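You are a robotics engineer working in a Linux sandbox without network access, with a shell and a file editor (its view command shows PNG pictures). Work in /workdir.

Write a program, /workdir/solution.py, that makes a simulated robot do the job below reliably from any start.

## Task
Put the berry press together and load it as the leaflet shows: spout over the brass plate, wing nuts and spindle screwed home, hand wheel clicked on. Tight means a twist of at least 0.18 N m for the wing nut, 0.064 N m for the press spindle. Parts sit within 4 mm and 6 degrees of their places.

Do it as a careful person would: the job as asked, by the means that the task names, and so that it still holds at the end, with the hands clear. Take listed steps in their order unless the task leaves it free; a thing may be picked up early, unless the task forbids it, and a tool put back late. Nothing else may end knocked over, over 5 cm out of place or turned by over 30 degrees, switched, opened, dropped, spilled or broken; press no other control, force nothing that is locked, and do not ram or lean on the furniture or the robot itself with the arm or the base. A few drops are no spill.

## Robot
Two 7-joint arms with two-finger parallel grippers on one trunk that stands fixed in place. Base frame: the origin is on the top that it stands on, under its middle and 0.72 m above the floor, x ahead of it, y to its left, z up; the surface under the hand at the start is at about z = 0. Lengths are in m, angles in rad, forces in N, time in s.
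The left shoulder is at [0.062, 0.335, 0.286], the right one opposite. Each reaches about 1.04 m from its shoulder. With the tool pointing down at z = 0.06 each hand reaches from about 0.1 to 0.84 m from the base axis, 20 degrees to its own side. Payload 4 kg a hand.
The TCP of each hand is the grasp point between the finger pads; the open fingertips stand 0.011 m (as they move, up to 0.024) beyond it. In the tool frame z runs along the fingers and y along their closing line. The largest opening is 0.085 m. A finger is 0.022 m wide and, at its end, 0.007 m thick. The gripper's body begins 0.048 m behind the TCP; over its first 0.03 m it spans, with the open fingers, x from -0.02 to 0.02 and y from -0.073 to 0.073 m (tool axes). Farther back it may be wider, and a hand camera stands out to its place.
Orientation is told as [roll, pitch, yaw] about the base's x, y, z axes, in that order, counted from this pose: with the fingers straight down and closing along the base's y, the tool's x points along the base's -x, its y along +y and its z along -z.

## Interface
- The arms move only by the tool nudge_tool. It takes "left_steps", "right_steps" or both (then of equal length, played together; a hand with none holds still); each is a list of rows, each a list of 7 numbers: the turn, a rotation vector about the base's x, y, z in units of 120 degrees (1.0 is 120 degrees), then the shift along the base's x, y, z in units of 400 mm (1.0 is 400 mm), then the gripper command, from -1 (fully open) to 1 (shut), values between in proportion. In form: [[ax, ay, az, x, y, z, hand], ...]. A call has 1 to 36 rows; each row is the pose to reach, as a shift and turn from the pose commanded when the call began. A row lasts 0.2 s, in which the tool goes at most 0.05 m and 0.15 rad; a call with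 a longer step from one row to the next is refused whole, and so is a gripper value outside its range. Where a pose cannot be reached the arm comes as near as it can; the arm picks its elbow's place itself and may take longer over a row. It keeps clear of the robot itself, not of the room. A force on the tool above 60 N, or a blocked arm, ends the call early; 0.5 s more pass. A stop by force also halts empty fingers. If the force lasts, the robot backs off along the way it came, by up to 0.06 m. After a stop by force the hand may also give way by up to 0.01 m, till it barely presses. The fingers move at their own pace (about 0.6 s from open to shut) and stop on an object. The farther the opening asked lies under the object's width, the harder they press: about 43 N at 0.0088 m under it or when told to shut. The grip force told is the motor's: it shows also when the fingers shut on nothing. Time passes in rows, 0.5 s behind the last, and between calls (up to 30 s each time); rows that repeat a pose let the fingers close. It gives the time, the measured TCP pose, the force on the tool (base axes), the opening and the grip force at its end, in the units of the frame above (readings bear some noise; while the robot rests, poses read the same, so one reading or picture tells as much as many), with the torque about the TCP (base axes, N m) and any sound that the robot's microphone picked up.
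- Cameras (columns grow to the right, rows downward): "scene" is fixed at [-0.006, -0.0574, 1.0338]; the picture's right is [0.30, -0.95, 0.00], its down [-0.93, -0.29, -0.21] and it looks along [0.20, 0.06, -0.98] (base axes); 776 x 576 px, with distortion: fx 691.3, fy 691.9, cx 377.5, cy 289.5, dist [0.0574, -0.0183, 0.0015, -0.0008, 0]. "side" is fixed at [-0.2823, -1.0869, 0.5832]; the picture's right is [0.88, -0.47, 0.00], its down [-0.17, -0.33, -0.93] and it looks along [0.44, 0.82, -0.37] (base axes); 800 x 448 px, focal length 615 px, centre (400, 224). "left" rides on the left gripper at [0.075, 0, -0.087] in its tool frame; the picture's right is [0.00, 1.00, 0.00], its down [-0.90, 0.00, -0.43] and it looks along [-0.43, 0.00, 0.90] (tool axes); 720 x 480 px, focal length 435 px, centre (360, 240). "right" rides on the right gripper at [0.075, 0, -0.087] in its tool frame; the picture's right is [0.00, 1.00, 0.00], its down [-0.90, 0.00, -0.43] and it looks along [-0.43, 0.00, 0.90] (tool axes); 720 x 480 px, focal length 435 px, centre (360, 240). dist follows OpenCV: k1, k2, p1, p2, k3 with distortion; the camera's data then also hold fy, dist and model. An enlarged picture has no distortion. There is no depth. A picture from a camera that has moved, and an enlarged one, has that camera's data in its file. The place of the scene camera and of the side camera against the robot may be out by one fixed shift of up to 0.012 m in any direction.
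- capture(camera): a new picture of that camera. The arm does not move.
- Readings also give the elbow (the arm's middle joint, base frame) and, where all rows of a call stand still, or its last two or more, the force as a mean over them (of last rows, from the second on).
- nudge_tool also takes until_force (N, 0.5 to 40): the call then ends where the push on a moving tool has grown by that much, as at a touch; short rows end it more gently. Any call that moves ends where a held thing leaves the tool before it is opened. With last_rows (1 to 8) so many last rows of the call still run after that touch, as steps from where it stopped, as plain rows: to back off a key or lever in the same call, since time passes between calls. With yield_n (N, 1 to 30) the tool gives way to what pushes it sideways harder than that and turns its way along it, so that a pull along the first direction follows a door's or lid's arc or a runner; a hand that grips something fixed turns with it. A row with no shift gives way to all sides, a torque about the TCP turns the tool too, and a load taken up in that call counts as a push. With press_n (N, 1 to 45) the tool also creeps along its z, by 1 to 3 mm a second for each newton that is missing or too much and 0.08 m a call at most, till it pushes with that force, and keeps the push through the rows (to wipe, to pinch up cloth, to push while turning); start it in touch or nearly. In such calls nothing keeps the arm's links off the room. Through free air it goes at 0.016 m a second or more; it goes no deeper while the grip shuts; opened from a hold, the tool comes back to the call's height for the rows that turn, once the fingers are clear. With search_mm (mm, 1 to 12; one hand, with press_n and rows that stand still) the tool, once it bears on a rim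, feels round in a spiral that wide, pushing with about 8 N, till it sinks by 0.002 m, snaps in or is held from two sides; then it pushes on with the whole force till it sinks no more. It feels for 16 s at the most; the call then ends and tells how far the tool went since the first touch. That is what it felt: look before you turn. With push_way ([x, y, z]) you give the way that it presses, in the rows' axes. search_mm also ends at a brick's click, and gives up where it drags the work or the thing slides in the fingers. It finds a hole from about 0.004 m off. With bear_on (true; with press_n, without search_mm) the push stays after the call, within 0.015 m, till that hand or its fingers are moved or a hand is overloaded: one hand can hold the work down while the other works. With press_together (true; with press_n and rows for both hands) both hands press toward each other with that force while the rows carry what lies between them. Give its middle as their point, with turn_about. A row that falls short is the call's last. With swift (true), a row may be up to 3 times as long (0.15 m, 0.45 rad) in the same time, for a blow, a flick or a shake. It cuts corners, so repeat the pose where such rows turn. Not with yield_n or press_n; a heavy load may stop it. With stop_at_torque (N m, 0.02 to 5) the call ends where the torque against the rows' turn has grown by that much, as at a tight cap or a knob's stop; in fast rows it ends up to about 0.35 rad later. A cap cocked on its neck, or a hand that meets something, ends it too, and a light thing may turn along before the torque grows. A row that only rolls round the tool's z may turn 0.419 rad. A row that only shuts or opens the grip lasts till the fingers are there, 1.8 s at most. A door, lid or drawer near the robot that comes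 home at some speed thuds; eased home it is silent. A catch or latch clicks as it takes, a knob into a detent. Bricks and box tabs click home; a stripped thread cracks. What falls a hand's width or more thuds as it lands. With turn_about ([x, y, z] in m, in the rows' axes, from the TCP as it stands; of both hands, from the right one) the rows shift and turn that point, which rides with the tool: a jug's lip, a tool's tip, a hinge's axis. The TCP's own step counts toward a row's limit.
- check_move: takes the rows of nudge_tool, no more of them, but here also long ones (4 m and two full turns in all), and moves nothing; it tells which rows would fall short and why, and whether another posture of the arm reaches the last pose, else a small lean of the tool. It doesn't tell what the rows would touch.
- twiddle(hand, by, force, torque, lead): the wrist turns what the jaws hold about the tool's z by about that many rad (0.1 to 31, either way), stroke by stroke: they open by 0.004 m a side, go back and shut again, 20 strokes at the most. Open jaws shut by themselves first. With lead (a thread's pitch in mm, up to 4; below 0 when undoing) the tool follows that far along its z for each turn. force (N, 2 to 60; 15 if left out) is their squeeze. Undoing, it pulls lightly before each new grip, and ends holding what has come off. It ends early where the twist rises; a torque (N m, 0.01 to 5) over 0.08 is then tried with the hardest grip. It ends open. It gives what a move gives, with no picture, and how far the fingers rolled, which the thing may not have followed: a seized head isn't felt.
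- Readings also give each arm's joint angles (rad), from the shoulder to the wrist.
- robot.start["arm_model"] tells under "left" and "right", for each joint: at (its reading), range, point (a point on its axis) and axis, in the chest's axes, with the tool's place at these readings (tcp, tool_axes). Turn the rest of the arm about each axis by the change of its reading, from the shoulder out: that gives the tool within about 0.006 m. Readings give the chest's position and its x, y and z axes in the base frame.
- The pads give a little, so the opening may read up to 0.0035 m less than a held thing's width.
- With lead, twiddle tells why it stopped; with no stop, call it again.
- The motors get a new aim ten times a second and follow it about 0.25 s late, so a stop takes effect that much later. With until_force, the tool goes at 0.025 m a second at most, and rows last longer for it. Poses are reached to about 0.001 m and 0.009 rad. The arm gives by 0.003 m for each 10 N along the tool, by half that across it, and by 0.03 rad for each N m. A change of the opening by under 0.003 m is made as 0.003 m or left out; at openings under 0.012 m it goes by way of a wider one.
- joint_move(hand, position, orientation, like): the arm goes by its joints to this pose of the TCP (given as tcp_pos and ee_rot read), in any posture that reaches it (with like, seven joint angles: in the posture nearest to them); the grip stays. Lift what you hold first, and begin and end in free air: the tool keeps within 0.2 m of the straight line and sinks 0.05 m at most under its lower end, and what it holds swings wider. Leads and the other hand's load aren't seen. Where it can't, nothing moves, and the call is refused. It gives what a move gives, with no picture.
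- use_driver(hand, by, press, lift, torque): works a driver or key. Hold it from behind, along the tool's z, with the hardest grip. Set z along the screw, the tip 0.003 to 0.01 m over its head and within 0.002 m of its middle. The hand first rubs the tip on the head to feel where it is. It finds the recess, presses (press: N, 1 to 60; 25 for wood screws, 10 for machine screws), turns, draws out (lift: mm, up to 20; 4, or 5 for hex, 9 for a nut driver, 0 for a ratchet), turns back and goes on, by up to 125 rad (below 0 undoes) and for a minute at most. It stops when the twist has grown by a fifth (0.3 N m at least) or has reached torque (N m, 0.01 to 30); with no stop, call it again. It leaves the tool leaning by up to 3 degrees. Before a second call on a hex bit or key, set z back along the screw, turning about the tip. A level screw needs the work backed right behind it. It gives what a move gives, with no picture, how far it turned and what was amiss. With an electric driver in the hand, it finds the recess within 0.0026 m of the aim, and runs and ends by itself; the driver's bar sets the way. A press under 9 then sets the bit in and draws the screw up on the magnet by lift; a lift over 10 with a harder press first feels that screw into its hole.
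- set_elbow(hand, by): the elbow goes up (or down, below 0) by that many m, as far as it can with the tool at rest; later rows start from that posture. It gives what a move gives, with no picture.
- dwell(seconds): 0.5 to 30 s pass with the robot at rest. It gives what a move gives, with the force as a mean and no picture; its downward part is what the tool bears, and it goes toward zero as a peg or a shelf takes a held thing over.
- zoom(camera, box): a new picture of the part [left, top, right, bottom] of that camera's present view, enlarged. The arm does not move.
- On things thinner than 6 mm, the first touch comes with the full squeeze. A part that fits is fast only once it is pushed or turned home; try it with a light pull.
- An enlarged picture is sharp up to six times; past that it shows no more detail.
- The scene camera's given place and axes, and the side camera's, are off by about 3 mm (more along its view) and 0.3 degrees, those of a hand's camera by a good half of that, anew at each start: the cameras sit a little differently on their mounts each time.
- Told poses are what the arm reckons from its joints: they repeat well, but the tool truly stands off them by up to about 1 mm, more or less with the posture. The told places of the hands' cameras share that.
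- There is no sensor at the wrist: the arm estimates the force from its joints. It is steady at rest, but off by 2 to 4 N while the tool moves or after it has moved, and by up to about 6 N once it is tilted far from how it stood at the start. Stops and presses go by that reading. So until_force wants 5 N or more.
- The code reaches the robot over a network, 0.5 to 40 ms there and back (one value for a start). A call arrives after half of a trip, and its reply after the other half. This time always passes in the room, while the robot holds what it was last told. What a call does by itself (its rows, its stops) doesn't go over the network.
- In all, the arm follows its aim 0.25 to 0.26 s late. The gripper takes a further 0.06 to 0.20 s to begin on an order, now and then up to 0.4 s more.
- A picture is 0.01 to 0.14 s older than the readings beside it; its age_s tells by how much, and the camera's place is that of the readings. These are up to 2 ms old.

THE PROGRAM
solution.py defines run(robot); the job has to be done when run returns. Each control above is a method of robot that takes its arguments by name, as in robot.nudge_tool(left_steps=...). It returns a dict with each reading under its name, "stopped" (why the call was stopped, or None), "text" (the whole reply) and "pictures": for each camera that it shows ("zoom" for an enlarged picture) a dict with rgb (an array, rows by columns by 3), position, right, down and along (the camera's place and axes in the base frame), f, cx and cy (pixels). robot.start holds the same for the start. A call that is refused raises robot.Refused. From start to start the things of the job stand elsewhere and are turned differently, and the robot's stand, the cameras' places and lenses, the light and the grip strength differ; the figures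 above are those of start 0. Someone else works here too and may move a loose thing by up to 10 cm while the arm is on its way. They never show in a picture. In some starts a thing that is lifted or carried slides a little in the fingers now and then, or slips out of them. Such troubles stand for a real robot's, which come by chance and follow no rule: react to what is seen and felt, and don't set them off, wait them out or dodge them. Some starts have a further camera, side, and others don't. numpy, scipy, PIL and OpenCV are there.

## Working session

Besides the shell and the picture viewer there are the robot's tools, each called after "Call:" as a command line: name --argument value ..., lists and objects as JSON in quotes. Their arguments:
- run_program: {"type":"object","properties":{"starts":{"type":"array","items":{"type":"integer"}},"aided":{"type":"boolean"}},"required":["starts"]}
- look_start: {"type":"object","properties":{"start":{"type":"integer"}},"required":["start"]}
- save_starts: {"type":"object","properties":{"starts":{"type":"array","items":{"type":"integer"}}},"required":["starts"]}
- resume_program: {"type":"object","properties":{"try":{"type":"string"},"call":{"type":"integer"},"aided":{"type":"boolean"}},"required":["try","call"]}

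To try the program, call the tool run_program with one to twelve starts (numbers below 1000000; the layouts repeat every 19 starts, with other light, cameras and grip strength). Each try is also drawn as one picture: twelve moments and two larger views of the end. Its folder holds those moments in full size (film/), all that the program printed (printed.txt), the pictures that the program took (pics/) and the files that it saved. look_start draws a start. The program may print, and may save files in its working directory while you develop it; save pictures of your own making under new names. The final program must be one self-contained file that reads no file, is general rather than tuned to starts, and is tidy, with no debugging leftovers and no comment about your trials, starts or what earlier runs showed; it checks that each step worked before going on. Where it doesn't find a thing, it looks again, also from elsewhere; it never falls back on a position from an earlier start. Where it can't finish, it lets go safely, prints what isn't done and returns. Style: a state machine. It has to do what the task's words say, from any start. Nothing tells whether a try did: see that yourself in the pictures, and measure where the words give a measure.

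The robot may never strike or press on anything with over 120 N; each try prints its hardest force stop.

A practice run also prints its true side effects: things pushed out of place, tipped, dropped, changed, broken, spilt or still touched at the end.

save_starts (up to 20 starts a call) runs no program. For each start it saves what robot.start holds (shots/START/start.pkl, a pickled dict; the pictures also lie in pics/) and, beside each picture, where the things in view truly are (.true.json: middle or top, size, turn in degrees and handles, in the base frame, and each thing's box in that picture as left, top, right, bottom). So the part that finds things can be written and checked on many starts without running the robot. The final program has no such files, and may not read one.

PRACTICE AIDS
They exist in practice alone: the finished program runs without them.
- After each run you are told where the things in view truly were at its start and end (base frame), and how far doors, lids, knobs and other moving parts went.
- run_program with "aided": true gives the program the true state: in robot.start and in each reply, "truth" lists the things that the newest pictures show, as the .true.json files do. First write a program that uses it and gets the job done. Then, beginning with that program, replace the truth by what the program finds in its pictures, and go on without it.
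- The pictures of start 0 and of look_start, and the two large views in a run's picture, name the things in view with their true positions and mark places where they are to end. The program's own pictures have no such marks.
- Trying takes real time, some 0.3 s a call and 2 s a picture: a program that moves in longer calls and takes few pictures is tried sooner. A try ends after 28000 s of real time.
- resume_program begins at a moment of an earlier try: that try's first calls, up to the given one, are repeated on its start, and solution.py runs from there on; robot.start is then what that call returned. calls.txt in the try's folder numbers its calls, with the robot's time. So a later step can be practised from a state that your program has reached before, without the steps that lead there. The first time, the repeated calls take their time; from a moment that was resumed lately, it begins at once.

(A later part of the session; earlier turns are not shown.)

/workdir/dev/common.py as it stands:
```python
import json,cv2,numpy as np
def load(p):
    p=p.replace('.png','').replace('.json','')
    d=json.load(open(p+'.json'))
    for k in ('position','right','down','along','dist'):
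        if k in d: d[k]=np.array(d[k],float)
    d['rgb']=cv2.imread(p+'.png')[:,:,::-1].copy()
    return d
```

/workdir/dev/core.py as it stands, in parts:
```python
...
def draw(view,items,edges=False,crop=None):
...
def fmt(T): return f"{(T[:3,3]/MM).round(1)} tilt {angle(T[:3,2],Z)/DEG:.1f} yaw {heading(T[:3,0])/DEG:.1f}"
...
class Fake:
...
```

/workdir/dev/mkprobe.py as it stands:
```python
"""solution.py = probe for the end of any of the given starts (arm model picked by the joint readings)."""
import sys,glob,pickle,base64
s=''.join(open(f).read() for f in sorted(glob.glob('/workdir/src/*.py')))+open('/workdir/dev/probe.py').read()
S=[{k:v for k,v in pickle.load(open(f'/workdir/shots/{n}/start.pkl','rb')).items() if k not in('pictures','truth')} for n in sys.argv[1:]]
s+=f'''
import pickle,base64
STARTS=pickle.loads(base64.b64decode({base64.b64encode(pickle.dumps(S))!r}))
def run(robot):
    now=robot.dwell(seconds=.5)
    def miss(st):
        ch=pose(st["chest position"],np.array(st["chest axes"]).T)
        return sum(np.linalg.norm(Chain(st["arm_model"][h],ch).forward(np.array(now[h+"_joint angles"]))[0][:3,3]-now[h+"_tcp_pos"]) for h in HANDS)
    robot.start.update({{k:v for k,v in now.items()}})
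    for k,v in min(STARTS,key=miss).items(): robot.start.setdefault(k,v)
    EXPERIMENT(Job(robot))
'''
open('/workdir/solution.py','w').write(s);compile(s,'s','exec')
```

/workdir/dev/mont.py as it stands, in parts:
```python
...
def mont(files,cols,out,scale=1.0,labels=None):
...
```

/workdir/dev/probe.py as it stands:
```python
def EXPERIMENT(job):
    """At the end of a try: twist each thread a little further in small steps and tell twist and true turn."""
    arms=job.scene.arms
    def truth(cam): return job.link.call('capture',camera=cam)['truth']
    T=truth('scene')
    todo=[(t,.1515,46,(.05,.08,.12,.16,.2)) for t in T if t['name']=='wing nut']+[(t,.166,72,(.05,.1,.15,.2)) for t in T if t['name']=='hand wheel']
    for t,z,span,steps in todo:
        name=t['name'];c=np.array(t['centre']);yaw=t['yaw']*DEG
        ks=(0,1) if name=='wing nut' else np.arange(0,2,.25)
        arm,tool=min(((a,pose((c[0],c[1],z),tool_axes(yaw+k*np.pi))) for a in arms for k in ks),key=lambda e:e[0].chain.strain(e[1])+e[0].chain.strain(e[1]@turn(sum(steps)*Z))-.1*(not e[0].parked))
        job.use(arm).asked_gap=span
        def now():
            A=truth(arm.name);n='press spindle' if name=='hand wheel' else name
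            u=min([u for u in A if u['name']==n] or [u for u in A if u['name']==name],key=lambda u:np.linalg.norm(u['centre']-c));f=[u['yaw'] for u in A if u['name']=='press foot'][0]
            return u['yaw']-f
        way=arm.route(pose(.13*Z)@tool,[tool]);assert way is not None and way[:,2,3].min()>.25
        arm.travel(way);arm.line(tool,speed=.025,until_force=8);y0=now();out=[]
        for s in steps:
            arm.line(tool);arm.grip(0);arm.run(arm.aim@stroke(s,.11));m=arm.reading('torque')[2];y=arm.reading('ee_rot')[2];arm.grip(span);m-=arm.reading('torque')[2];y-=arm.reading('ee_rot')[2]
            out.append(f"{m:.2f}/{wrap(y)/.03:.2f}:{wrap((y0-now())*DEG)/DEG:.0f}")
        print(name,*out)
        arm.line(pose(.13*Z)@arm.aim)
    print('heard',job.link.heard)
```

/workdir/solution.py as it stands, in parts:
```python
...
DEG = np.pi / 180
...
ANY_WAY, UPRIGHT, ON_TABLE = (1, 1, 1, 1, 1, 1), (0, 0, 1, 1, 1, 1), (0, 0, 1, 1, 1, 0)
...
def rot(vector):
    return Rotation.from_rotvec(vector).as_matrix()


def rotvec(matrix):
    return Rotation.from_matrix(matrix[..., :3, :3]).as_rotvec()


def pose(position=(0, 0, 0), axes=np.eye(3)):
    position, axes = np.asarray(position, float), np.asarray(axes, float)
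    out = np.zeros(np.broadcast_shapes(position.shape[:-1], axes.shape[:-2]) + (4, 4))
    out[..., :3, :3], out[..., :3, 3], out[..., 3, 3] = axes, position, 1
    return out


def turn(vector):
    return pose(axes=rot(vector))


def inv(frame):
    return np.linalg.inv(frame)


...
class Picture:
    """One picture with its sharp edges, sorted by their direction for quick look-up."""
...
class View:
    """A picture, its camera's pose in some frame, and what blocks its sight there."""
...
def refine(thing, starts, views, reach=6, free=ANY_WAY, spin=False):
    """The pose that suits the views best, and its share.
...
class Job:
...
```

Call:
resume_program --try "047_start123" --call 791 --aided true

```text
start 123: the program ran to its end; ended at 1247 s after 87 calls; force stops 0; side effects: none; picture: runs/050_start123/film.png
truly, at the start (base frame, m): press foot middle [0.235, -0.04, 0.07], turned -23.0 degrees; juice pan middle [0.314, 0.316, 0.022], turned 88.0 degrees; strainer plate middle [0.255, 0.17, 0.017], turned -117.0 degrees; slatted cage middle [0.169, 0.315, 0.035], turned -136.0 degrees; berry pouch middle [0.2, -0.2, 0.024], turned -122.0 degrees; press plate middle [0.262, -0.303, 0.022], turned -90.0 degrees; thrust block middle [0.208, -0.401, 0.018], turned 54.0 degrees; press yoke middle [0.342, -0.295, 0.019], turned -90.0 degrees; wing nut middle [0.507, -0.305, 0.013], turned -12.0 degrees; wing nut middle [0.475, -0.216, 0.02], turned -166.0 degrees; press spindle middle [0.457, -0.422, 0.015], turned -54.0 degrees; hand wheel middle [0.456, 0.168, 0.019], turned 11.0 degrees; berry press leaflet middle [0.629, 0.0, 0.133], turned -90.0 degrees; right berry press parts board middle [0.357, -0.295, 0.019], turned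 -90.0 degrees; left berry press parts board middle [0.349, 0.276, 0.005], turned -86.0 degrees
truly, at the end (base frame, m): press foot middle [0.235, -0.04, 0.07], turned -23.0 degrees; juice pan middle [0.233, -0.045, 0.026], turned -23.0 degrees; strainer plate middle [0.238, -0.035, 0.025], turned -152.0 degrees; slatted cage middle [0.238, -0.033, 0.052], turned -110.0 degrees; berry pouch middle [0.238, -0.033, 0.05], turned 164.0 degrees; press plate middle [0.239, -0.033, 0.08], turned -38.0 degrees; thrust block middle [0.239, -0.033, 0.089], turned -3.0 degrees; press yoke middle [0.238, -0.033, 0.121], turned 157.0 degrees; wing nut middle [0.175, -0.007, 0.133], turned -101.0 degrees; wing nut middle [0.302, -0.06, 0.133], turned -121.0 degrees; press spindle middle [0.238, -0.033, 0.137], turned 36.0 degrees; hand wheel middle [0.238, -0.033, 0.169], turned -57.0 degrees; right berry press parts board middle [0.357, -0.295, 0.019], turned -90.0 degrees; left berry press parts board middle [0.349, 0.276, 0.005], turned -86.0 degrees; berry press leaflet middle [0.629, 0.0, 0.133], turned -90.0 degrees
wing nut 0.12/-0.07:0 0.17/-0.03:0 0.04/0.00:0 0.10/0.00:0 0.12/-0.07:0
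wing nut 0.05/0.33:0 0.21/0.23:0 0.21/0.37:0 0.08/0.37:0 0.19/0.33:0
hand wheel 0.10/0.30:0 0.17/0.37:0 0.07/0.30:0 0.21/0.13:0
heard
```

Call:
resume_program --try "047_start124" --call 714 --aided true

```text
start 124: the program ran to its end; ended at 1148 s after 87 calls; force stops 0; side effects: none; picture: runs/051_start124/film.png
truly, at the start (base frame, m): press foot middle [0.318, -0.02, 0.07], turned 144.0 degrees; juice pan middle [0.378, 0.22, 0.022], turned -25.0 degrees; strainer plate middle [0.209, 0.206, 0.017], turned -92.0 degrees; slatted cage middle [0.204, 0.368, 0.036], turned -101.0 degrees; berry pouch middle [0.252, -0.192, 0.028], turned 78.0 degrees; press plate middle [0.173, -0.375, 0.012], turned -27.0 degrees; thrust block middle [0.189, -0.301, 0.011], turned 66.0 degrees; press yoke middle [0.327, -0.35, 0.019], turned 100.0 degrees; wing nut middle [0.351, -0.152, 0.007], turned -169.0 degrees; wing nut middle [0.509, -0.278, 0.012], turned -44.0 degrees; press spindle middle [0.428, -0.42, 0.015], turned -135.0 degrees; hand wheel middle [0.319, 0.365, 0.016], turned -173.0 degrees; berry press leaflet middle [0.622, -0.03, 0.133], turned -90.0 degrees; right berry press parts board middle [0.357, -0.295, 0.019], turned -90.0 degrees; left berry press parts board middle [0.348, 0.235, 0.005], turned -94.0 degrees
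truly, at the end (base frame, m): press foot middle [0.318, -0.02, 0.07], turned 144.0 degrees; juice pan middle [0.322, -0.015, 0.026], turned 145.0 degrees; strainer plate middle [0.315, -0.025, 0.025], turned -138.0 degrees; slatted cage middle [0.315, -0.027, 0.052], turned -129.0 degrees; berry pouch middle [0.313, -0.026, 0.05], turned 99.0 degrees; press plate middle [0.315, -0.027, 0.08], turned -109.0 degrees; thrust block middle [0.315, -0.027, 0.089], turned 8.0 degrees; press yoke middle [0.314, -0.027, 0.121], turned 144.0 degrees; wing nut middle [0.258, 0.015, 0.133], turned -143.0 degrees; wing nut middle [0.37, -0.066, 0.133], turned -133.0 degrees; press spindle middle [0.314, -0.027, 0.137], turned 122.0 degrees; hand wheel middle [0.314, -0.027, 0.169], turned 38.0 degrees; berry press leaflet middle [0.622, -0.03, 0.133], turned -90.0 degrees; left berry press parts board middle [0.348, 0.235, 0.005], turned -94.0 degrees; right berry press parts board middle [0.357, -0.295, 0.019], turned -90.0 degrees
wing nut 0.13/0.27:0 0.06/0.03:0 0.14/0.03:0 0.04/0.30:0 0.12/0.00:0
wing nut 0.09/0.00:0 0.18/0.27:0 0.09/0.30:0 0.05/0.17:0 -0.08/0.00:0
hand wheel 0.09/0.33:0 0.18/0.33:0 0.25/0.50:0 0.21/0.43:0
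heard
```

Call:
resume_program --try "047_start125" --call 824 --aided true

```text
start 125: the program ran to its end; ended at 1278 s after 87 calls; force stops 0; side effects: none; picture: runs/052_start125/film.png
truly, at the start (base frame, m): press foot middle [0.404, -0.02, 0.07], turned 19.0 degrees; juice pan middle [0.407, 0.171, 0.022], turned -145.0 degrees; strainer plate middle [0.246, 0.147, 0.017], turned -6.0 degrees; slatted cage middle [0.247, 0.359, 0.037], turned 32.0 degrees; berry pouch middle [0.217, -0.231, 0.028], turned 1.0 degrees; press plate middle [0.25, -0.314, 0.022], turned -98.0 degrees; thrust block middle [0.175, -0.385, 0.011], turned -36.0 degrees; press yoke middle [0.377, -0.422, 0.019], turned -68.0 degrees; wing nut middle [0.426, -0.198, 0.012], turned 114.0 degrees; wing nut middle [0.48, -0.358, 0.02], turned -41.0 degrees; press spindle middle [0.42, -0.315, 0.022], turned -73.0 degrees; hand wheel middle [0.389, 0.334, 0.019], turned -119.0 degrees; berry press leaflet middle [0.622, -0.03, 0.133], turned -90.0 degrees; right berry press parts board middle [0.345, -0.32, 0.019], turned -98.0 degrees; left berry press parts board middle [0.34, 0.219, 0.005], turned -90.0 degrees
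truly, at the end (base frame, m): press foot middle [0.404, -0.02, 0.07], turned 18.0 degrees; juice pan middle [0.405, -0.025, 0.026], turned 19.0 degrees; strainer plate middle [0.401, -0.014, 0.025], turned -26.0 degrees; slatted cage middle [0.401, -0.013, 0.052], turned 8.0 degrees; berry pouch middle [0.402, -0.012, 0.05], turned 47.0 degrees; press plate middle [0.401, -0.013, 0.08], turned -54.0 degrees; thrust block middle [0.402, -0.013, 0.089], turned -13.0 degrees; press yoke middle [0.402, -0.013, 0.121], turned -162.0 degrees; wing nut middle [0.336, -0.035, 0.133], turned -125.0 degrees; wing nut middle [0.467, 0.009, 0.133], turned 58.0 degrees; press spindle middle [0.402, -0.013, 0.137], turned 142.0 degrees; hand wheel middle [0.402, -0.013, 0.169], turned 179.0 degrees; berry press leaflet middle [0.622, -0.03, 0.133], turned -90.0 degrees; left berry press parts board middle [0.34, 0.219, 0.005], turned -90.0 degrees; right berry press parts board middle [0.345, -0.32, 0.019], turned -98.0 degrees
wing nut 0.15/0.07:0 0.11/0.00:1 0.07/0.00:1 0.06/0.00:1 -0.09/0.00:1
wing nut 0.14/0.40:-1 0.10/0.00:-1 0.09/0.00:-1 0.05/0.00:-1 0.03/0.00:-1
hand wheel 0.10/0.00:0 0.11/0.40:0 0.06/0.33:0 0.05/0.00:0
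heard
```

```bash
cd /workdir; grep -n "Thread" src/14_things.py; sed -i 's/(.05,.08,.12,.16,.2)/(.25,.32,.39,.46,.53)/; s/(.05,.1,.15,.2))/(.1,.2,.3,.3))/' dev/probe.py; python dev/mkprobe.py 123 124 125 126 127 128 129 130 131 132 133 134
```

```text
21:Thread = collections.namedtuple("Thread", "pitch length tight span nip tcp")
201:                         thread=Thread(1.25, 7.3, 0.18, 46, 0.2, 27.5), period=180, tilts=(0, 0, 25, 50, 90, 122))
230:                   + side_grips(28, 50, cost=2), thread=Thread(3, 9, 0.064, 36, 1.0, 66.5),
```

Call:
resume_program --try "047_start125" --call 824 --aided true

```text
start 125: the program ran to its end; ended at 1287 s after 87 calls; force stops 0; side effects: none; picture: runs/053_start125/film.png
truly, at the start (base frame, m): press foot middle [0.404, -0.02, 0.07], turned 19.0 degrees; juice pan middle [0.407, 0.171, 0.022], turned -145.0 degrees; strainer plate middle [0.246, 0.147, 0.017], turned -6.0 degrees; slatted cage middle [0.247, 0.359, 0.037], turned 32.0 degrees; berry pouch middle [0.217, -0.231, 0.028], turned 1.0 degrees; press plate middle [0.25, -0.314, 0.022], turned -98.0 degrees; thrust block middle [0.175, -0.385, 0.011], turned -36.0 degrees; press yoke middle [0.377, -0.422, 0.019], turned -68.0 degrees; wing nut middle [0.426, -0.198, 0.012], turned 114.0 degrees; wing nut middle [0.48, -0.358, 0.02], turned -41.0 degrees; press spindle middle [0.42, -0.315, 0.022], turned -73.0 degrees; hand wheel middle [0.389, 0.334, 0.019], turned -119.0 degrees; berry press leaflet middle [0.622, -0.03, 0.133], turned -90.0 degrees; right berry press parts board middle [0.345, -0.32, 0.019], turned -98.0 degrees; left berry press parts board middle [0.34, 0.219, 0.005], turned -90.0 degrees
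truly, at the end (base frame, m): press foot middle [0.404, -0.02, 0.07], turned 18.0 degrees; juice pan middle [0.405, -0.025, 0.026], turned 19.0 degrees; strainer plate middle [0.401, -0.014, 0.025], turned -26.0 degrees; slatted cage middle [0.401, -0.013, 0.052], turned 8.0 degrees; press plate middle [0.401, -0.013, 0.08], turned -54.0 degrees; thrust block middle [0.402, -0.013, 0.089], turned -13.0 degrees; press yoke middle [0.402, -0.013, 0.121], turned -162.0 degrees; wing nut middle [0.336, -0.035, 0.133], turned -127.0 degrees; wing nut middle [0.467, 0.009, 0.133], turned 55.0 degrees; press spindle middle [0.402, -0.013, 0.137], turned 142.0 degrees; hand wheel middle [0.402, -0.013, 0.169], turned 168.0 degrees; berry press leaflet middle [0.622, -0.03, 0.133], turned -90.0 degrees; left berry press parts board middle [0.34, 0.219, 0.005], turned -90.0 degrees; right berry press parts board middle [0.345, -0.32, 0.019], turned -98.0 degrees
wing nut -0.04/0.00:0 -0.08/0.00:0 0.05/0.00:1 0.41/0.53:1 0.86/0.90:3
wing nut -0.05/0.00:0 -0.11/-0.30:-1 0.10/0.00:-1 0.52/0.63:-1 0.83/0.93:3
hand wheel 0.18/0.53:0 0.27/0.27:-1 0.16/0.37:-1 0.07/0.33:-1
heard
```

```bash
cd /workdir; python dev/build.py final; python - <<'E'
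L=[l.split() for l in open('runs/047_start128/calls.txt')]
ab={'nudge_tool':'n','check_move':'c','zoom':'z','capture':'P','joint_move':'J'}
p=0;out=''
for i,(n,t,_,c) in enumerate(L):
    t=float(t)
    if i%30==0: out+=f"\n{n} t{t:.0f}: "
    out+=ab[c]+(f"{t-p:.1f}" if c in('nudge_tool','joint_move') or t-p>2 else '')+' ';p=t
print(out[out.index('\n151 '):])
E
sed -n 20,200p src/14_things.py
```

```text
151 t197: n1.7 P c n2.7 z n2.1 z c23.5 n5.1 c n6.9 z z n1.5 z z c n4.2 n3.9 z n1.7 z c2.6 n1.7 z n3.4 n1.1 z n2.2 c 
181 t265: n3.8 z n1.4 P n2.8 n0.9 n0.9 c n6.5 z z n1.6 z z c n7.0 c n4.0 z z n1.6 z z c n3.3 z n1.5 z c2.1 n0.9 
211 t305: n2.3 z n2.5 n1.1 z n1.8 c n3.1 z n0.9 P n3.2 n1.0 n0.8 c n1.7 z z n1.5 z z n2.3 c n1.5 n2.5 n2.1 n1.1 c n2.1 z 
241 t336: z n1.5 z z n2.6 c n1.5 n2.6 n2.1 n1.1 c n1.9 z z n1.5 z z c n4.6 c n3.3 z z n1.6 z z c n3.5 z n1.5 
271 t368: z c n1.3 n1.5 z n2.5 n0.9 z n2.4 c n5.0 z n1.3 z n1.3 P n2.8 n0.9 n0.9 c n2.1 z z n1.5 z z c n3.3 z n1.7 
301 t400: z c n1.1 n1.5 z n2.5 n1.6 z n2.3 c n3.1 z n1.3 P n2.8 n1.4 n0.9 c n2.5 z z n1.7 z z c n1.7 z n1.9 z c 
331 t432: n2.7 z n1.9 z c n1.1 n2.1 z n2.5 n1.1 z n2.1 c n3.8 z n1.2 z n1.2 P n3.8 n1.0 n0.9 c n2.7 z z n1.8 z z c2.3 
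361 t464: n1.1 z n1.9 z c n2.5 z n1.6 z c n1.1 n1.7 z n2.5 n1.4 z n2.3 c n4.1 n4.1 z n1.4 P n2.6 n4.9 n3.4 n1.0 n0.7 n0.7 n2.7 
391 t510: n2.3 n1.6 n2.5 n1.9 n0.9 n2.7 n0.7 n1.7 n2.4 n0.7 n1.6 n2.6 n0.8 n1.3 n2.4 n0.8 n1.5 n2.6 n0.7 n1.2 n2.4 n0.7 n1.5 n2.8 n0.8 n1.1 n2.4 n0.7 n1.1 n2.7 
421 t557: n0.8 n1.1 n3.7 n0.9 n1.1 n2.8 n0.9 n1.1 n3.3 n0.9 n1.1 n3.2 n0.9 n1.1 n3.3 n1.7 n1.6 n3.2 n0.9 n1.1 n4.1 n0.9 n1.8 n3.3 n0.9 n1.1 n3.3 n0.9 n0.9 n3.3 
451 t613: n0.8 n1.6 n1.6 n1.2 n0.9 n1.1 n0.9 n0.9 n0.9 n1.1 n0.7 n1.1 n1.1 c n1.9 z z n1.5 z z c2.4 n1.5 z n1.9 z c n2.5 z n1.7 z 
481 t642: c n1.1 n3.3 z n2.5 n1.1 z n2.0 c n5.3 n5.3 z n1.3 z n1.2 P n2.2 n0.7 z n2.1 n0.7 z n2.3 n0.7 z n2.3 n0.7 z n2.9 n4.9 
511 t690: n3.5 n1.1 n0.7 n0.7 n2.8 n1.1 n1.1 n2.3 n1.2 n1.9 n2.6 n0.8 n1.1 n2.5 n0.8 n0.9 n2.6 n0.7 n1.1 n2.5 n0.8 n1.1 n2.6 n0.7 n1.1 n2.4 n0.9 n1.1 n2.6 n0.7 
541 t733: n1.2 n2.3 n1.6 n1.8 n2.8 n0.7 n1.3 n2.4 n0.8 n1.1 n2.7 n0.8 n1.1 n3.3 n0.9 n1.1 n2.9 n0.8 n1.1 n3.3 n0.9 n0.9 n3.1 n0.9 n1.1 n4.1 n0.9 n1.1 n3.2 n0.9 
571 t785: n1.6 n4.1 n1.6 n1.9 n3.1 n0.9 n1.3 n3.3 n1.1 n0.9 n1.1 n0.7 n1.1 n0.9 n1.6 n0.9 n1.1 n1.2 c n3.7 z z n1.5 z z n19.6 J5.4 c n3.3 z 
601 t846: z n1.8 z z c n4.9 c n3.3 z n1.6 z c12.1 n1.1 n3.3 z n2.7 n1.2 z n2.1 c n3.9 z c n4.9 z n1.4 z n1.5 n1.7 z 
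631 t899: n3.1 n1.1 z n1.6 n1.1 c n3.9 z c n5.6 z n1.3 P n3.2 n4.9 n3.5 n0.9 n0.7 n2.8 n2.3 n1.1 n2.6 n1.8 n1.4 n2.6 n2.2 n1.1 n2.4 n2.9 n2.1 
661 t956: n2.8 n2.1 n0.9 n0.9 n0.9 c n4.1 J3.7 c n3.3 z z n1.7 z z c n1.3 z n1.5 z c7.7 n1.1 n5.1 z n3.1 n1.7 z n1.4 n2.6 n2.2 
691 t1003: n0.7 n2.6 n2.1 n1.1 n1.7 n0.9 n0.9 n1.1 n1.7 n0.9 n2.4 n1.1 n3.3 n3.1 n1.1 n2.9 n2.4 n1.0 n1.7 n0.9 n0.9 n0.9 n2.4 n1.9 n0.9 n0.9 n2.6 n1.6 n1.1 c 
721 t1052: n2.9 z z n1.6 z z c n4.3 J5.3 c n4.6 z z n1.6 z z c n3.4 z n1.5 z c n1.1 n2.5 z n2.5 n1.2 n0.8 n1.0 c 
751 t1092: n4.0 c n4.3 z z n1.5 z z c n3.3 z n1.5 z n2.7 c n2.1 J2.9 n0.7 c n1.7 P c n2.3 P c n1.7 P c n2.5 P 
781 t1122: c n2.7 z n2.1 z c n4.1 n0.7 c n1.7 P c n2.1 P c n1.7 P c n1.9 P c n1.5 z n2.2 z c11.8 n3.4 z z n1.6 
811 t1160: z z c n5.1 z n1.6 z c n0.9 n2.1 z n2.5 n1.7 z n2.1 c n4.5 z n1.3 z n1.3 P n2.6 n0.9 n0.9 c n1.5 z z n1.6 
841 t1193: z z n2.6 c n1.5 n2.4 n2.5 n2.5 n2.5 n0.9 c n1.5 z z n1.6 z z c n5.3 
# with the TCP `tcp` mm above the part's underside.
Thread = collections.namedtuple("Thread", "pitch length tight span nip tcp")


def top_grips(width, floor, yaws=ALL_ROUND, leans=(0, 8, 16, 24, 32), offset=(0, 0), cost=0.0, final=True, pivot=8):
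    """Grips from above across `width`, with the lowest corner of the fingertips at the height `floor`.

    The fingers lean about a point that lies `pivot` mm behind their tips.
    """
    grips = []
    for yaw, lean in itertools.product(yaws, sorted({side * lean * DEG for lean in leans for side in (-1, 1)})):
        tips = pose(MM * np.array([offset[0] - pivot * np.sin(lean), offset[1], floor + 11 * abs(np.sin(lean))]))
        tool = turn(yaw * DEG * Z) @ tips @ pose(axes=rot(lean * Y) @ DOWN) @ pose(-finger_reach(width) * MM * Z)
        grips.append(Grip(width, tool, cost + 0.8 * abs(lean) + 3 * lean ** 2, final))
    return grips


def side_grips(width, height, yaws=range(0, 360, 10), depths=(7, 4), offset=(0, 0), cost=0.0):
    """Grips from the side or from below, with the fingertips `depths` past the axis, to pass a part on or shift it."""
    grips = []
    for yaw, side, lean, depth in itertools.product(yaws, (-1, 1), range(45, 166, 15), depths):
        tool = pose(MM * np.array([*offset, height]), rot(yaw * DEG * Z) @ rot(side * lean * DEG * Y) @ DOWN)
        grips.append(Grip(width, tool @ pose((depth - finger_reach(width)) * MM * Z),
                          cost + 2 - 0.1 * depth + abs(lean - 95) / 100, False))
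    return grips


def pan_grips():
    """By the spout, or by the wall."""
    grips = top_grips(18, 9.5, [-90], offset=(66, 0)) + side_grips(18, 15, [90, 270], offset=(0, -68))
    return grips + [grip for y in (-49, 49) for grip in top_grips(5, 9.5, leans=(0, 12), offset=(0, y), cost=0.5)]


def yoke_grips():
    """Across the middle; across an end, or by its faces, where it has fallen over."""
    grips = top_grips(28, 2.5, (0, 180)) + top_grips(28, 5, (0, 180), cost=0.5)
    for x in (-45, 45):
        grips += side_grips(28, 6, (0, 180), offset=(x, 0))
        grips += [grip._replace(tool=pose(6 * MM * Z, rot(side * 90 * DEG * X)) @ grip.tool)
                  for side in (-1, 1) for grip in top_grips(12, -8, (0, 180), offset=(x, 0), cost=1.5, final=False)]
    return grips


def nut_grips():
    """Across the hub or the wing tips; by one wing where there is no more room."""
    grips = side_grips(35.8, 13.5, (90, 270), (7, 4, 1.5))
    for floor in (2, 4.5):
        grips += top_grips(16, floor, (0, 180), [0], cost=0.1 * floor)
    for floor in (7, 9.5, 11.5):
        grips += top_grips(35.8, floor, (90, 270), [0], cost=0.1 * floor)
        grips += top_grips(35.8, floor - 2, (90, 270), (15, 30), cost=0.1 * floor, final=False)
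    for x in (-13, 13):
        grips += top_grips(3.7, 11, (0, 180), (0, 15, 30, 45), offset=(x, 0), cost=1.5, final=False)
    return grips


class Thing:
    """Something on the table, how it looks, and where it was last seen.

    It looks the same after a turn by `period` degrees about its axis (0: after any turn).
    It stands within `askew` degrees of facing the robot.
    `grain` is the size in mm of the detail that would only mislead the search for its edges.
    """

    def __init__(self, name, shape, tint, period=0, tilts=(0,), askew=180, grain=0.3, by_hue=False,
                 least_share=0.42):
        self.name, self.shape, self.tint, self.period, self.tilts = name, shape, np.array(tint), period, tilts
        self.askew, self.grain, self.by_hue, self.least_share = askew, grain, by_hue, least_share
        self.free = UPRIGHT
        self.pose = None
        self.handled = False      # whether the fingers have been at it
        self.leads = []           # other poses in which it may have been seen, the likeliest first
        self.missed_at = []       # where it was looked for in vain

    @property
    def centre(self):
        return apply(self.pose, self.shape.centre)

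    @property
    def striking(self):
        """Whether it is unlikely to be taken for something else."""
        return tuple(self.tint) == RED or self.shape.radius > 0.2

    def lowest(self, poses):
        return apply(poses, self.shape.corners)[..., 2].min(-1)

    def guesses(self, about, spread, count, tumbled=False):
        """Poses in which it might lie with its middle near the point."""
        random = np.random.default_rng(1)
        fallen = (25, 50, 75, 90, 90, 105) + (160, 180) * self.handled
        tilts = random.choice(self.tilts + fallen * tumbled, count)
        yaws = np.linspace(-self.askew, self.askew, count, endpoint=False) * DEG
        axes = rot(compass(random.uniform(0, 2 * np.pi, count)) * tilts[:, None] * DEG) @ rot(np.outer(yaws, Z))
        return pose(about + random.normal(0, spread, (count, 3)) - axes @ self.shape.centre, axes)


class Part(Thing):
    """A part that goes into the press, centred on `base`, with its underside `height` mm above the table.

    It first meets its base `entry` mm above that. The fingers let go of it `fall` mm above that.
    """

    def __init__(self, name, shape, tint, base, height, entry, grips, across=0, squeeze=9, fall=0, thread=None,
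                 snaps=False, reversible=False, **looks):
        super().__init__(name, shape, tint, **looks)
        self.base, self.place, self.entry = base, pose((across * MM, 0, height * MM)), entry * MM
        self._grips, self.squeeze, self.thread, self.reversible = grips, squeeze, thread, reversible
        self.fall, self.snaps, self.free = fall * MM, snaps, ANY_WAY
        self.foot = getattr(base, "foot", base)
        self.fitted = False
        self.drags = 0            # how often it has been dragged toward the middle of the press
        self.lay_at = []          # where it lay each time it was picked up or pushed

    @property
    def grips(self):
        return self._grips

    @property
    def seat(self):
        """Its pose once it is in its place: on its base, and a little nearer to the middle of the press."""
        seat, base = self.foot.pose @ self.place, self.base
        if base is not self.foot:
            top = base.shape.corners[:, 2].max() * Z
            astray = apply(base.pose, top) - apply(self.foot.pose @ base.place, top)
            seat[:3, 3] += astray - np.clip(0.3 * astray, -0.4 * MM, 0.4 * MM)
        return seat

    def misfit(self):
        """How far it lies beside and above its place, and by what angle it is off."""
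        off = inv(self.seat) @ self.pose
        shift = apply(off, self.shape.centre) - self.shape.centre
        folds = 360 // self.period if self.period and not self.thread else 0
        askew = wrap(folds * heading(off[:3, 0])) / max(folds, 1)
        return np.hypot(*shift[:2]), shift[2], 0 if self.shape.rounded else np.hypot(angle(off[:3, 2], Z), askew)

    @property
    def seated(self):
        beside, above, askew = self.misfit()
        return np.hypot(beside, above) < (8 if self.fall else 3.2) * MM and askew < 5 * DEG

    @property
    def on_thread(self):
        beside, above, askew = self.misfit()
        return (bool(self.thread) and abs(above) < (self.thread.length + 2) * MM
                and beside < 2.5 * MM and askew < 7 * DEG)

    def could_rest(self, at, solids):
        """Whether, in this pose, it lies on the table or on the solids without being sunk in them."""
        points = apply(at, self.shape.skin)
        room = np.minimum(clearance(points[:, None], solids), points[:, 2])
        return np.mean(room < -2 * MM) < 0.15 and room.min() < 12 * MM

    def visits(self, spots, within):
        """How often it has been picked up or pushed from within that distance of each spot."""
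        return sum(np.linalg.norm((spots - before)[..., :2], axis=-1) < within for before in self.lay_at)

    def in_press(self, views):
        """Its pose in the press as close views show it, or None if it is not to be seen there."""
        at, share = refine(self, self.pose[None], views, spin=bool(self.period and self.thread))
        return at if share > self.least_share else None

    def seen_at(self, at):
        upside_down = self.reversible and at[2, 2] < 0
        self.pose = at @ pose(2 * self.shape.centre, FLIP) if upside_down else at


class Pouch(Part):
    def __init__(self, cage):
        super().__init__("berry pouch", pouch_shape(), PINK, cage, 32, 50, top_grips(53, 23) + side_grips(53, 12),
                         squeeze=4, fall=29, reversible=True, tilts=(0, 20), grain=0.8, by_hue=True, least_share=0.3)

    def in_press(self, views):
        """In the cage much of its rim is lost in the shade, so its colour has to vouch for it."""
        at, share = refine(self, self.seat[None], views, 4, SIDEWAYS)
        top = apply(at, 2 * self.shape.centre)
        return at if share > 0.6 * self.least_share and all(view.pink(top) for view in views) else None


class WingNut(Part):
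    def __init__(self, foot, across):
        super().__init__("wing nut", nut_shape(), BRASS, foot, 124, 16, nut_grips(), across=across,
```

View /workdir/runs/047_start128/film.png

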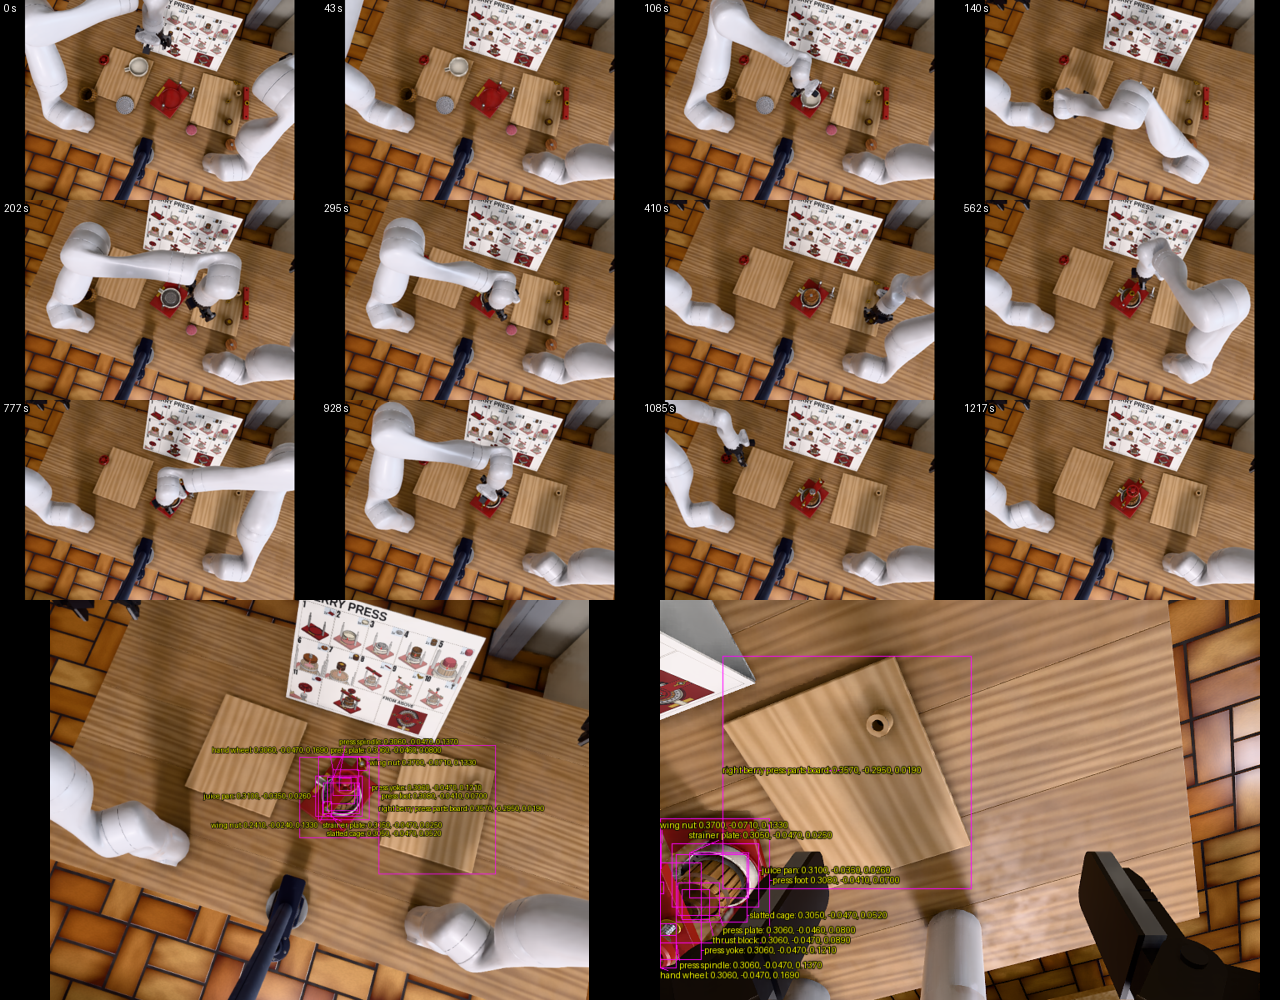

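```bash
cd /workdir; cat dev/core.py | head -40; cat dev/mont.py; ls runs/047_start126/pics | grep png | head -70 | tr '\n' ' '; cat runs/047_start126/pics/$(ls runs/047_start126/pics | grep zoom.json | head -1); sed -n '/^class Picture/,/^class View/p' src/20_view.py | head -30; sed -n '/^class View/,/def behind/p' src/20_view.py | head -30; grep -n "^def refine" -A6 src/*.py
```

```text
import sys,glob,json,pickle,time
sys.path.insert(0,'/workdir/dev')
from common import load
from mont import mont
for _f in sorted(glob.glob('/workdir/src/*.py')): exec(compile(open(_f).read(),_f,'exec'))
np.set_printoptions(precision=3,suppress=True,linewidth=200)
def draw(view,items,edges=False,crop=None):
    im=view.picture.rgb[:,:,::-1].copy(); k=1;o=np.zeros(2)
    if crop:
        sh,T=items[0]; u,v,d=view.project(apply(T,sh.centre)); r=sh.radius*1.35*view.picture.f/d; k=crop/2/r; o=np.array([u-r,v-r])
        im=cv2.warpAffine(im,np.array([[k,0,-k*o[0]],[0,k,-k*o[1]]]),(crop,crop),flags=cv2.INTER_CUBIC)
    if edges:
        for e in (view.picture.edges[1:]-o)*k: cv2.circle(im,(int(e[0]+.5),int(e[1]+.5)),0,(255,200,0),-1)
    for sh,T in items:
        P,c=view.sight(sh,T[None],np.arange(len(sh.points))); u,v,_=view.project(apply(T,P[0][c[0]]))
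        for a,b in zip((u-o[0])*k,(v-o[1])*k):
            if abs(a)<3000 and abs(b)<3000: cv2.circle(im,(int(a*16),int(b*16)),16,(0,255,0),-1,cv2.LINE_AA,4)
    return im
def load_run(d):
    start,LOG,VIEWS=pickle.load(open(d+'/log.pkl','rb'))
    pics=[p for p in sorted(glob.glob(d+'/pics/*.png'),key=lambda p:int(p.split('/')[-1].split('_')[0])) if '/000_' not in p]
    for v,p in zip(VIEWS,pics): v['file']=p
    return start,LOG,VIEWS
def mkview(v):
    return View(Picture(load(v['file'])),v['camera'],[(finger_shape(round(v['gap'])),v['tool'])])
def fmt(T): return f"{(T[:3,3]/MM).round(1)} tilt {angle(T[:3,2],Z)/DEG:.1f} yaw {heading(T[:3,0])/DEG:.1f}"
_d=open('/workdir/dev/debug.py').read();exec(_d[_d.index('def restore('):_d.index('def _wrap(')])
class Fake:
    class Refused(Exception): pass
    def __init__(s,st): s.start=st
    def check_move(s,**k): return {'text':''}
def job_at(d,call):
    F,S=pickle.load(open(d+'/fits.pkl','rb'));st,L,V=load_run(d);st=dict(st)
    for c,_,r in L[:call]: st.update(r)
    job=Job(Fake(st));s=[x for x in S if x[0]<=call][-1][2]
    restore(job,s)
    return job
@functools.lru_cache(None)
def _things(d): return {t.name:t for t in Job(Fake(load_run(d)[0])).scene.things}
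def get_fit(d,i):
import sys,cv2,numpy as np
def mont(files,cols,out,scale=1.0,labels=None):
    ims=[cv2.imread(f) if isinstance(f,str) else f for f in files]
    h=max(i.shape[0] for i in ims);w=max(i.shape[1] for i in ims)
    rows=(len(ims)+cols-1)//cols
    M=np.zeros((rows*h,cols*w,3),np.uint8)
    for k,i in enumerate(ims):
        i=i.copy()
        l=labels[k] if labels else (files[k] if isinstance(files[k],str) else '')
        cv2.putText(i,str(l)[-34:],(4,16),0,0.5,(0,255,0),1)
        M[k//cols*h:k//cols*h+i.shape[0],k%cols*w:k%cols*w+i.shape[1]]=i
    if scale!=1: M=cv2.resize(M,None,fx=scale,fy=scale,interpolation=cv2.INTER_AREA)
    cv2.imwrite(out,M)
if __name__=='__main__':
    mont(sys.argv[4:],int(sys.argv[2]),sys.argv[1],float(sys.argv[3]))
000_left.png 000_right.png 000_scene.png 000_side.png 014_zoom.png 015_zoom.png 018_right.png 021_right.png 025_right.png 028_right.png 035_zoom.png 036_zoom.png 039_left.png 043_left.png 046_left.png 050_left.png 054_zoom.png 056_zoom.png 060_zoom.png 062_zoom.png 068_zoom.png 071_zoom.png 077_zoom.png 079_zoom.png 081_left.png 088_zoom.png 089_zoom.png 091_zoom.png 092_zoom.png 096_zoom.png 098_zoom.png 103_zoom.png 106_zoom.png 111_zoom.png 113_left.png 120_zoom.png 121_zoom.png 123_zoom.png 124_zoom.png 130_zoom.png 131_zoom.png 133_zoom.png 134_zoom.png 138_zoom.png 140_zoom.png 143_zoom.png 147_zoom.png 151_zoom.png 153_right.png 160_zoom.png 161_zoom.png 163_zoom.png 164_zoom.png 170_zoom.png 171_zoom.png 173_zoom.png 174_zoom.png 177_zoom.png 180_zoom.png 184_zoom.png 187_zoom.png 192_zoom.png 194_left.png 200_zoom.png 201_zoom.png 204_zoom.png 205_zoom.png 214_zoom.png 215_zoom.png 218_zoom.png {"position": [0.5002, -0.4955, 0.4672], "right": [-0.3454, -0.9385, -0.0012], "down": [-0.846, 0.3108, 0.4335],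 "along": [-0.4064, 0.1508, -0.9012], "f": 1128.6, "cx": 862.1, "cy": -127.1, "age_s": 0.091}class Picture:
    """One picture with its sharp edges, sorted by their direction for quick look-up."""

    BINS = 12

    def __init__(self, data):
        self.f, self.cx, self.cy = data["f"], data["cx"] - 0.5, data["cy"] - 0.5
        self.rgb = np.ascontiguousarray(data["rgb"], np.uint8)
        self.height, self.width = self.rgb.shape[:2]
        self._find_edges()
        self._nearest = None

    def shrunk(self, by, hue_only=False):
        """A smaller copy, in which threads and knurls melt into plain outlines."""
        rows, cols = self.height // by, self.width // by
        rgb = cv2.resize(self.rgb[:rows * by, :cols * by], (cols, rows), interpolation=cv2.INTER_AREA)
        if hue_only:
            soft = cv2.GaussianBlur(rgb.astype(np.float32), (0, 0), 0.7) + 8
            rgb = np.minimum(128 * soft / soft.mean(2, keepdims=True), 255)
        return Picture({"rgb": rgb, "f": self.f / by, "cx": (self.cx + 0.5) / by, "cy": (self.cy + 0.5) / by})

    def _find_edges(self):
        image = np.sqrt(self.rgb.astype(np.float32) + 30) * 22

        def gradient(sigma):
            soft = cv2.GaussianBlur(image, (0, 0), sigma)
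            return cv2.Sobel(soft, -1, 1, 0, scale=1 / 8), cv2.Sobel(soft, -1, 0, 1, scale=1 / 8)

        def total(channels):
            return channels[..., 0] + channels[..., 1] + channels[..., 2]
class View:
    """A picture, its camera's pose in some frame, and what blocks its sight there."""

    def __init__(self, picture, camera, blockers=(), claimed=None):
        self.picture, self.camera, self.blockers = picture, camera, list(blockers)
        self.eye = camera[:3, 3]
        self.claimed = claimed    # the pixels near edges that are known to belong to other things

    def within(self, frame):
        """The same view, told in the axes of `frame`."""
        back = inv(frame)
        return View(self.picture, back @ self.camera, [(shape, back @ at) for shape, at in self.blockers])

    def behind(self, solids):
src/20_view.py:208:def refine(thing, starts, views, reach=6, free=ANY_WAY, spin=False):
src/20_view.py-209-    """The pose that suits the views best, and its share.
src/20_view.py-210-
src/20_view.py-211-    It is sought within about `reach` mm of the starts, and with `spin` at every turn about the thing's own axis.
src/20_view.py-212-    """
src/20_view.py-213-    shape, random = thing.shape, np.random.default_rng(0)
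src/20_view.py-214-    at = apply(starts[0], shape.centre)
```

```bash
cd /workdir; cmp solution.py dev/final_048.py && echo same; cd dev; cat > t60.py <<'E'
from core import *
import os
st=pickle.load(open('/workdir/shots/126/start.pkl','rb'));job=Job(Fake(st));foot=job.foot;pan=job.parts[0]
d='/workdir/runs/047_start126/pics/'
def V(n):
    p=load(d+f'{n:03d}_zoom.png');A=np.array([p['right'],p['down'],p['along']]).T
    return View(Picture(p),pose(p['position'],rot(rotvec(A))))
F=pose((.273,-.0215,0),rot(79*DEG*Z));ims=[]
for pair in((88,91),(120,123),(160,163),(200,204),(214,218)):
    vs=[V(n) for n in pair]
    f,s=refine(foot,F[None],vs,6,UPRIGHT)
    p,t=refine(pan,np.array([f@pan.place@turn(a*DEG*Z) for a in(-2,0,2,4,6)]),vs)
    print(pair,fmt(f),round(s,2),'|',fmt(inv(f)@p),round(t,2));ims.append(draw(vs[0],[(pan.shape,p)],crop=400))
mont(ims,3,'/tmp/m.png')
E
timeout 300 python t60.py
```

```text
same
(88, 91) [274.7 -22.5   1.4] tilt 0.0 yaw 79.2 0.47 | [-0.8  1.2 15.6] tilt 0.2 yaw 3.7 0.72
(120, 123) [274.5 -22.4   1.2] tilt 0.0 yaw 79.1 0.45 | [-0.8  0.6 16.1] tilt 0.2 yaw 3.7 0.77
(160, 163) [272.  -23.4  -1.7] tilt 0.0 yaw 79.1 0.49 | [-1.   0.4 15.1] tilt 1.2 yaw 4.0 0.58
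(200, 204) [274.7 -22.1   1.4] tilt 0.0 yaw 79.1 0.47 | [-0.5  0.8 16.5] tilt 1.0 yaw 3.5 0.51
(214, 218) [274.7 -21.8   1.3] tilt 0.0 yaw 79.1 0.47 | [-0.4  0.8 16.3] tilt 1.3 yaw 4.0 0.52
```

```bash
cd /workdir; python dev/mkprobe.py 123 124 125 126 127 128 129 130 131 132 133 134
```

```text
(no output)
```

Call:
resume_program --try "047_start124" --call 714 --aided true

```text
start 124: the program ran to its end; ended at 1158 s after 88 calls; force stops 0; side effects: none; picture: runs/054_start124/film.png
truly, at the start (base frame, m): press foot middle [0.318, -0.02, 0.07], turned 144.0 degrees; juice pan middle [0.378, 0.22, 0.022], turned -25.0 degrees; strainer plate middle [0.209, 0.206, 0.017], turned -92.0 degrees; slatted cage middle [0.204, 0.368, 0.036], turned -101.0 degrees; berry pouch middle [0.252, -0.192, 0.028], turned 78.0 degrees; press plate middle [0.173, -0.375, 0.012], turned -27.0 degrees; thrust block middle [0.189, -0.301, 0.011], turned 66.0 degrees; press yoke middle [0.327, -0.35, 0.019], turned 100.0 degrees; wing nut middle [0.351, -0.152, 0.007], turned -169.0 degrees; wing nut middle [0.509, -0.278, 0.012], turned -44.0 degrees; press spindle middle [0.428, -0.42, 0.015], turned -135.0 degrees; hand wheel middle [0.319, 0.365, 0.016], turned -173.0 degrees; berry press leaflet middle [0.622, -0.03, 0.133], turned -90.0 degrees; right berry press parts board middle [0.357, -0.295, 0.019], turned -90.0 degrees; left berry press parts board middle [0.348, 0.235, 0.005], turned -94.0 degrees
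truly, at the end (base frame, m): press foot middle [0.318, -0.02, 0.07], turned 144.0 degrees; juice pan middle [0.322, -0.015, 0.026], turned 145.0 degrees; strainer plate middle [0.315, -0.025, 0.025], turned -138.0 degrees; slatted cage middle [0.315, -0.027, 0.052], turned -129.0 degrees; press plate middle [0.315, -0.027, 0.08], turned -109.0 degrees; thrust block middle [0.315, -0.027, 0.089], turned 8.0 degrees; press yoke middle [0.314, -0.027, 0.121], turned 144.0 degrees; wing nut middle [0.258, 0.014, 0.133], turned -146.0 degrees; wing nut middle [0.37, -0.066, 0.133], turned -135.0 degrees; press spindle middle [0.314, -0.027, 0.137], turned 122.0 degrees; hand wheel middle [0.314, -0.027, 0.169], turned 29.0 degrees; berry press leaflet middle [0.622, -0.03, 0.133], turned -90.0 degrees; left berry press parts board middle [0.348, 0.235, 0.005], turned -94.0 degrees; right berry press parts board middle [0.357, -0.295, 0.019], turned -90.0 degrees
wing nut 0.16/0.00:0 0.03/0.00:0 0.22/0.30:0 0.44/0.60:0 0.52/0.80:3
wing nut 0.18/0.00:0 -0.17/0.00:0 0.18/0.30:0 0.32/0.57:0 0.62/0.93:2
hand wheel 0.06/0.33:0 0.26/0.50:0 0.17/0.33:0 0.55/0.80:0
heard
```

Call:
resume_program --try "047_start123" --call 791 --aided true

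```text
start 123: the program ran to its end; ended at 1256 s after 87 calls; force stops 0; side effects: none; picture: runs/055_start123/film.png
truly, at the start (base frame, m): press foot middle [0.235, -0.04, 0.07], turned -23.0 degrees; juice pan middle [0.314, 0.316, 0.022], turned 88.0 degrees; strainer plate middle [0.255, 0.17, 0.017], turned -117.0 degrees; slatted cage middle [0.169, 0.315, 0.035], turned -136.0 degrees; berry pouch middle [0.2, -0.2, 0.024], turned -122.0 degrees; press plate middle [0.262, -0.303, 0.022], turned -90.0 degrees; thrust block middle [0.208, -0.401, 0.018], turned 54.0 degrees; press yoke middle [0.342, -0.295, 0.019], turned -90.0 degrees; wing nut middle [0.507, -0.305, 0.013], turned -12.0 degrees; wing nut middle [0.475, -0.216, 0.02], turned -166.0 degrees; press spindle middle [0.457, -0.422, 0.015], turned -54.0 degrees; hand wheel middle [0.456, 0.168, 0.019], turned 11.0 degrees; berry press leaflet middle [0.629, 0.0, 0.133], turned -90.0 degrees; right berry press parts board middle [0.357, -0.295, 0.019], turned -90.0 degrees; left berry press parts board middle [0.349, 0.276, 0.005], turned -86.0 degrees
truly, at the end (base frame, m): press foot middle [0.236, -0.04, 0.07], turned -23.0 degrees; juice pan middle [0.233, -0.045, 0.026], turned -23.0 degrees; strainer plate middle [0.239, -0.035, 0.025], turned -152.0 degrees; slatted cage middle [0.238, -0.033, 0.052], turned -111.0 degrees; press plate middle [0.239, -0.033, 0.08], turned -38.0 degrees; thrust block middle [0.239, -0.033, 0.089], turned -4.0 degrees; press yoke middle [0.238, -0.033, 0.121], turned 157.0 degrees; wing nut middle [0.175, -0.007, 0.133], turned -103.0 degrees; wing nut middle [0.302, -0.06, 0.133], turned -123.0 degrees; press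 spindle middle [0.238, -0.033, 0.137], turned 36.0 degrees; hand wheel middle [0.238, -0.033, 0.169], turned -69.0 degrees; right berry press parts board middle [0.357, -0.295, 0.019], turned -90.0 degrees; left berry press parts board middle [0.349, 0.276, 0.005], turned -86.0 degrees; berry press leaflet middle [0.629, 0.0, 0.133], turned -90.0 degrees
wing nut 0.02/0.00:0 0.01/0.00:0 0.15/0.17:0 0.41/0.03:0 0.67/0.00:2
wing nut 0.02/0.00:-1 -0.04/0.00:-1 0.20/0.30:-1 0.48/0.60:0 0.87/0.90:1
hand wheel 0.14/0.23:0 0.19/0.10:0 0.13/0.00:0 0.13/0.00:0
heard
```

Call:
resume_program --try "047_start134" --call 675 --aided true

```text
start 134: the program ran to its end; ended at 1060 s after 90 calls; force stops 0; side effects: none; picture: runs/056_start134/film.png
truly, at the start (base frame, m): press foot middle [0.214, 0.059, 0.07], turned -179.0 degrees; juice pan middle [0.38, 0.223, 0.022], turned -101.0 degrees; strainer plate middle [0.217, 0.226, 0.017], turned -175.0 degrees; slatted cage middle [0.164, 0.431, 0.036], turned -78.0 degrees; berry pouch middle [0.207, -0.084, 0.028], turned -23.0 degrees; press plate middle [0.195, -0.355, 0.012], turned 17.0 degrees; thrust block middle [0.13, -0.214, 0.011], turned 42.0 degrees; press yoke middle [0.435, -0.269, 0.019], turned 106.0 degrees; wing nut middle [0.276, -0.198, 0.02], turned 97.0 degrees; wing nut middle [0.263, -0.301, 0.02], turned -26.0 degrees; press spindle middle [0.332, -0.301, 0.019], turned -31.0 degrees; hand wheel middle [0.4, 0.403, 0.019], turned -90.0 degrees; berry press leaflet middle [0.572, 0.07, 0.133], turned -90.0 degrees; left berry press parts board middle [0.31, 0.323, 0.005], turned -90.0 degrees; right berry press parts board middle [0.297, -0.19, 0.019], turned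 -90.0 degrees
truly, at the end (base frame, m): press foot middle [0.214, 0.06, 0.07], turned -180.0 degrees; juice pan middle [0.214, 0.066, 0.026], turned -180.0 degrees; strainer plate middle [0.213, 0.053, 0.025], turned 167.0 degrees; slatted cage middle [0.214, 0.052, 0.052], turned -101.0 degrees; berry pouch middle [0.214, 0.054, 0.05], turned -37.0 degrees; press plate middle [0.215, 0.052, 0.08], turned -67.0 degrees; thrust block middle [0.215, 0.052, 0.089], turned -11.0 degrees; press yoke middle [0.213, 0.052, 0.121], turned -180.0 degrees; wing nut middle [0.283, 0.053, 0.133], turned -129.0 degrees; wing nut middle [0.145, 0.053, 0.133], turned 107.0 degrees; press spindle middle [0.213, 0.052, 0.137], turned 43.0 degrees; hand wheel middle [0.213, 0.052, 0.169], turned 164.0 degrees; right berry press parts board middle [0.297, -0.19, 0.019], turned -90.0 degrees; left berry press parts board middle [0.31, 0.323, 0.005], turned -90.0 degrees; berry press leaflet middle [0.572, 0.07, 0.133], turned -90.0 degrees
wing nut -0.02/0.00:0 -0.03/0.00:0 0.11/0.33:0 0.32/0.57:0 0.90/0.87:1
wing nut 0.19/0.03:0 0.01/0.03:0 -0.05/0.23:0 0.45/0.23:0 1.04/0.87:1
hand wheel 0.03/0.33:0 0.28/0.37:0 0.16/0.03:0 0.37/0.73:0
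heard
```

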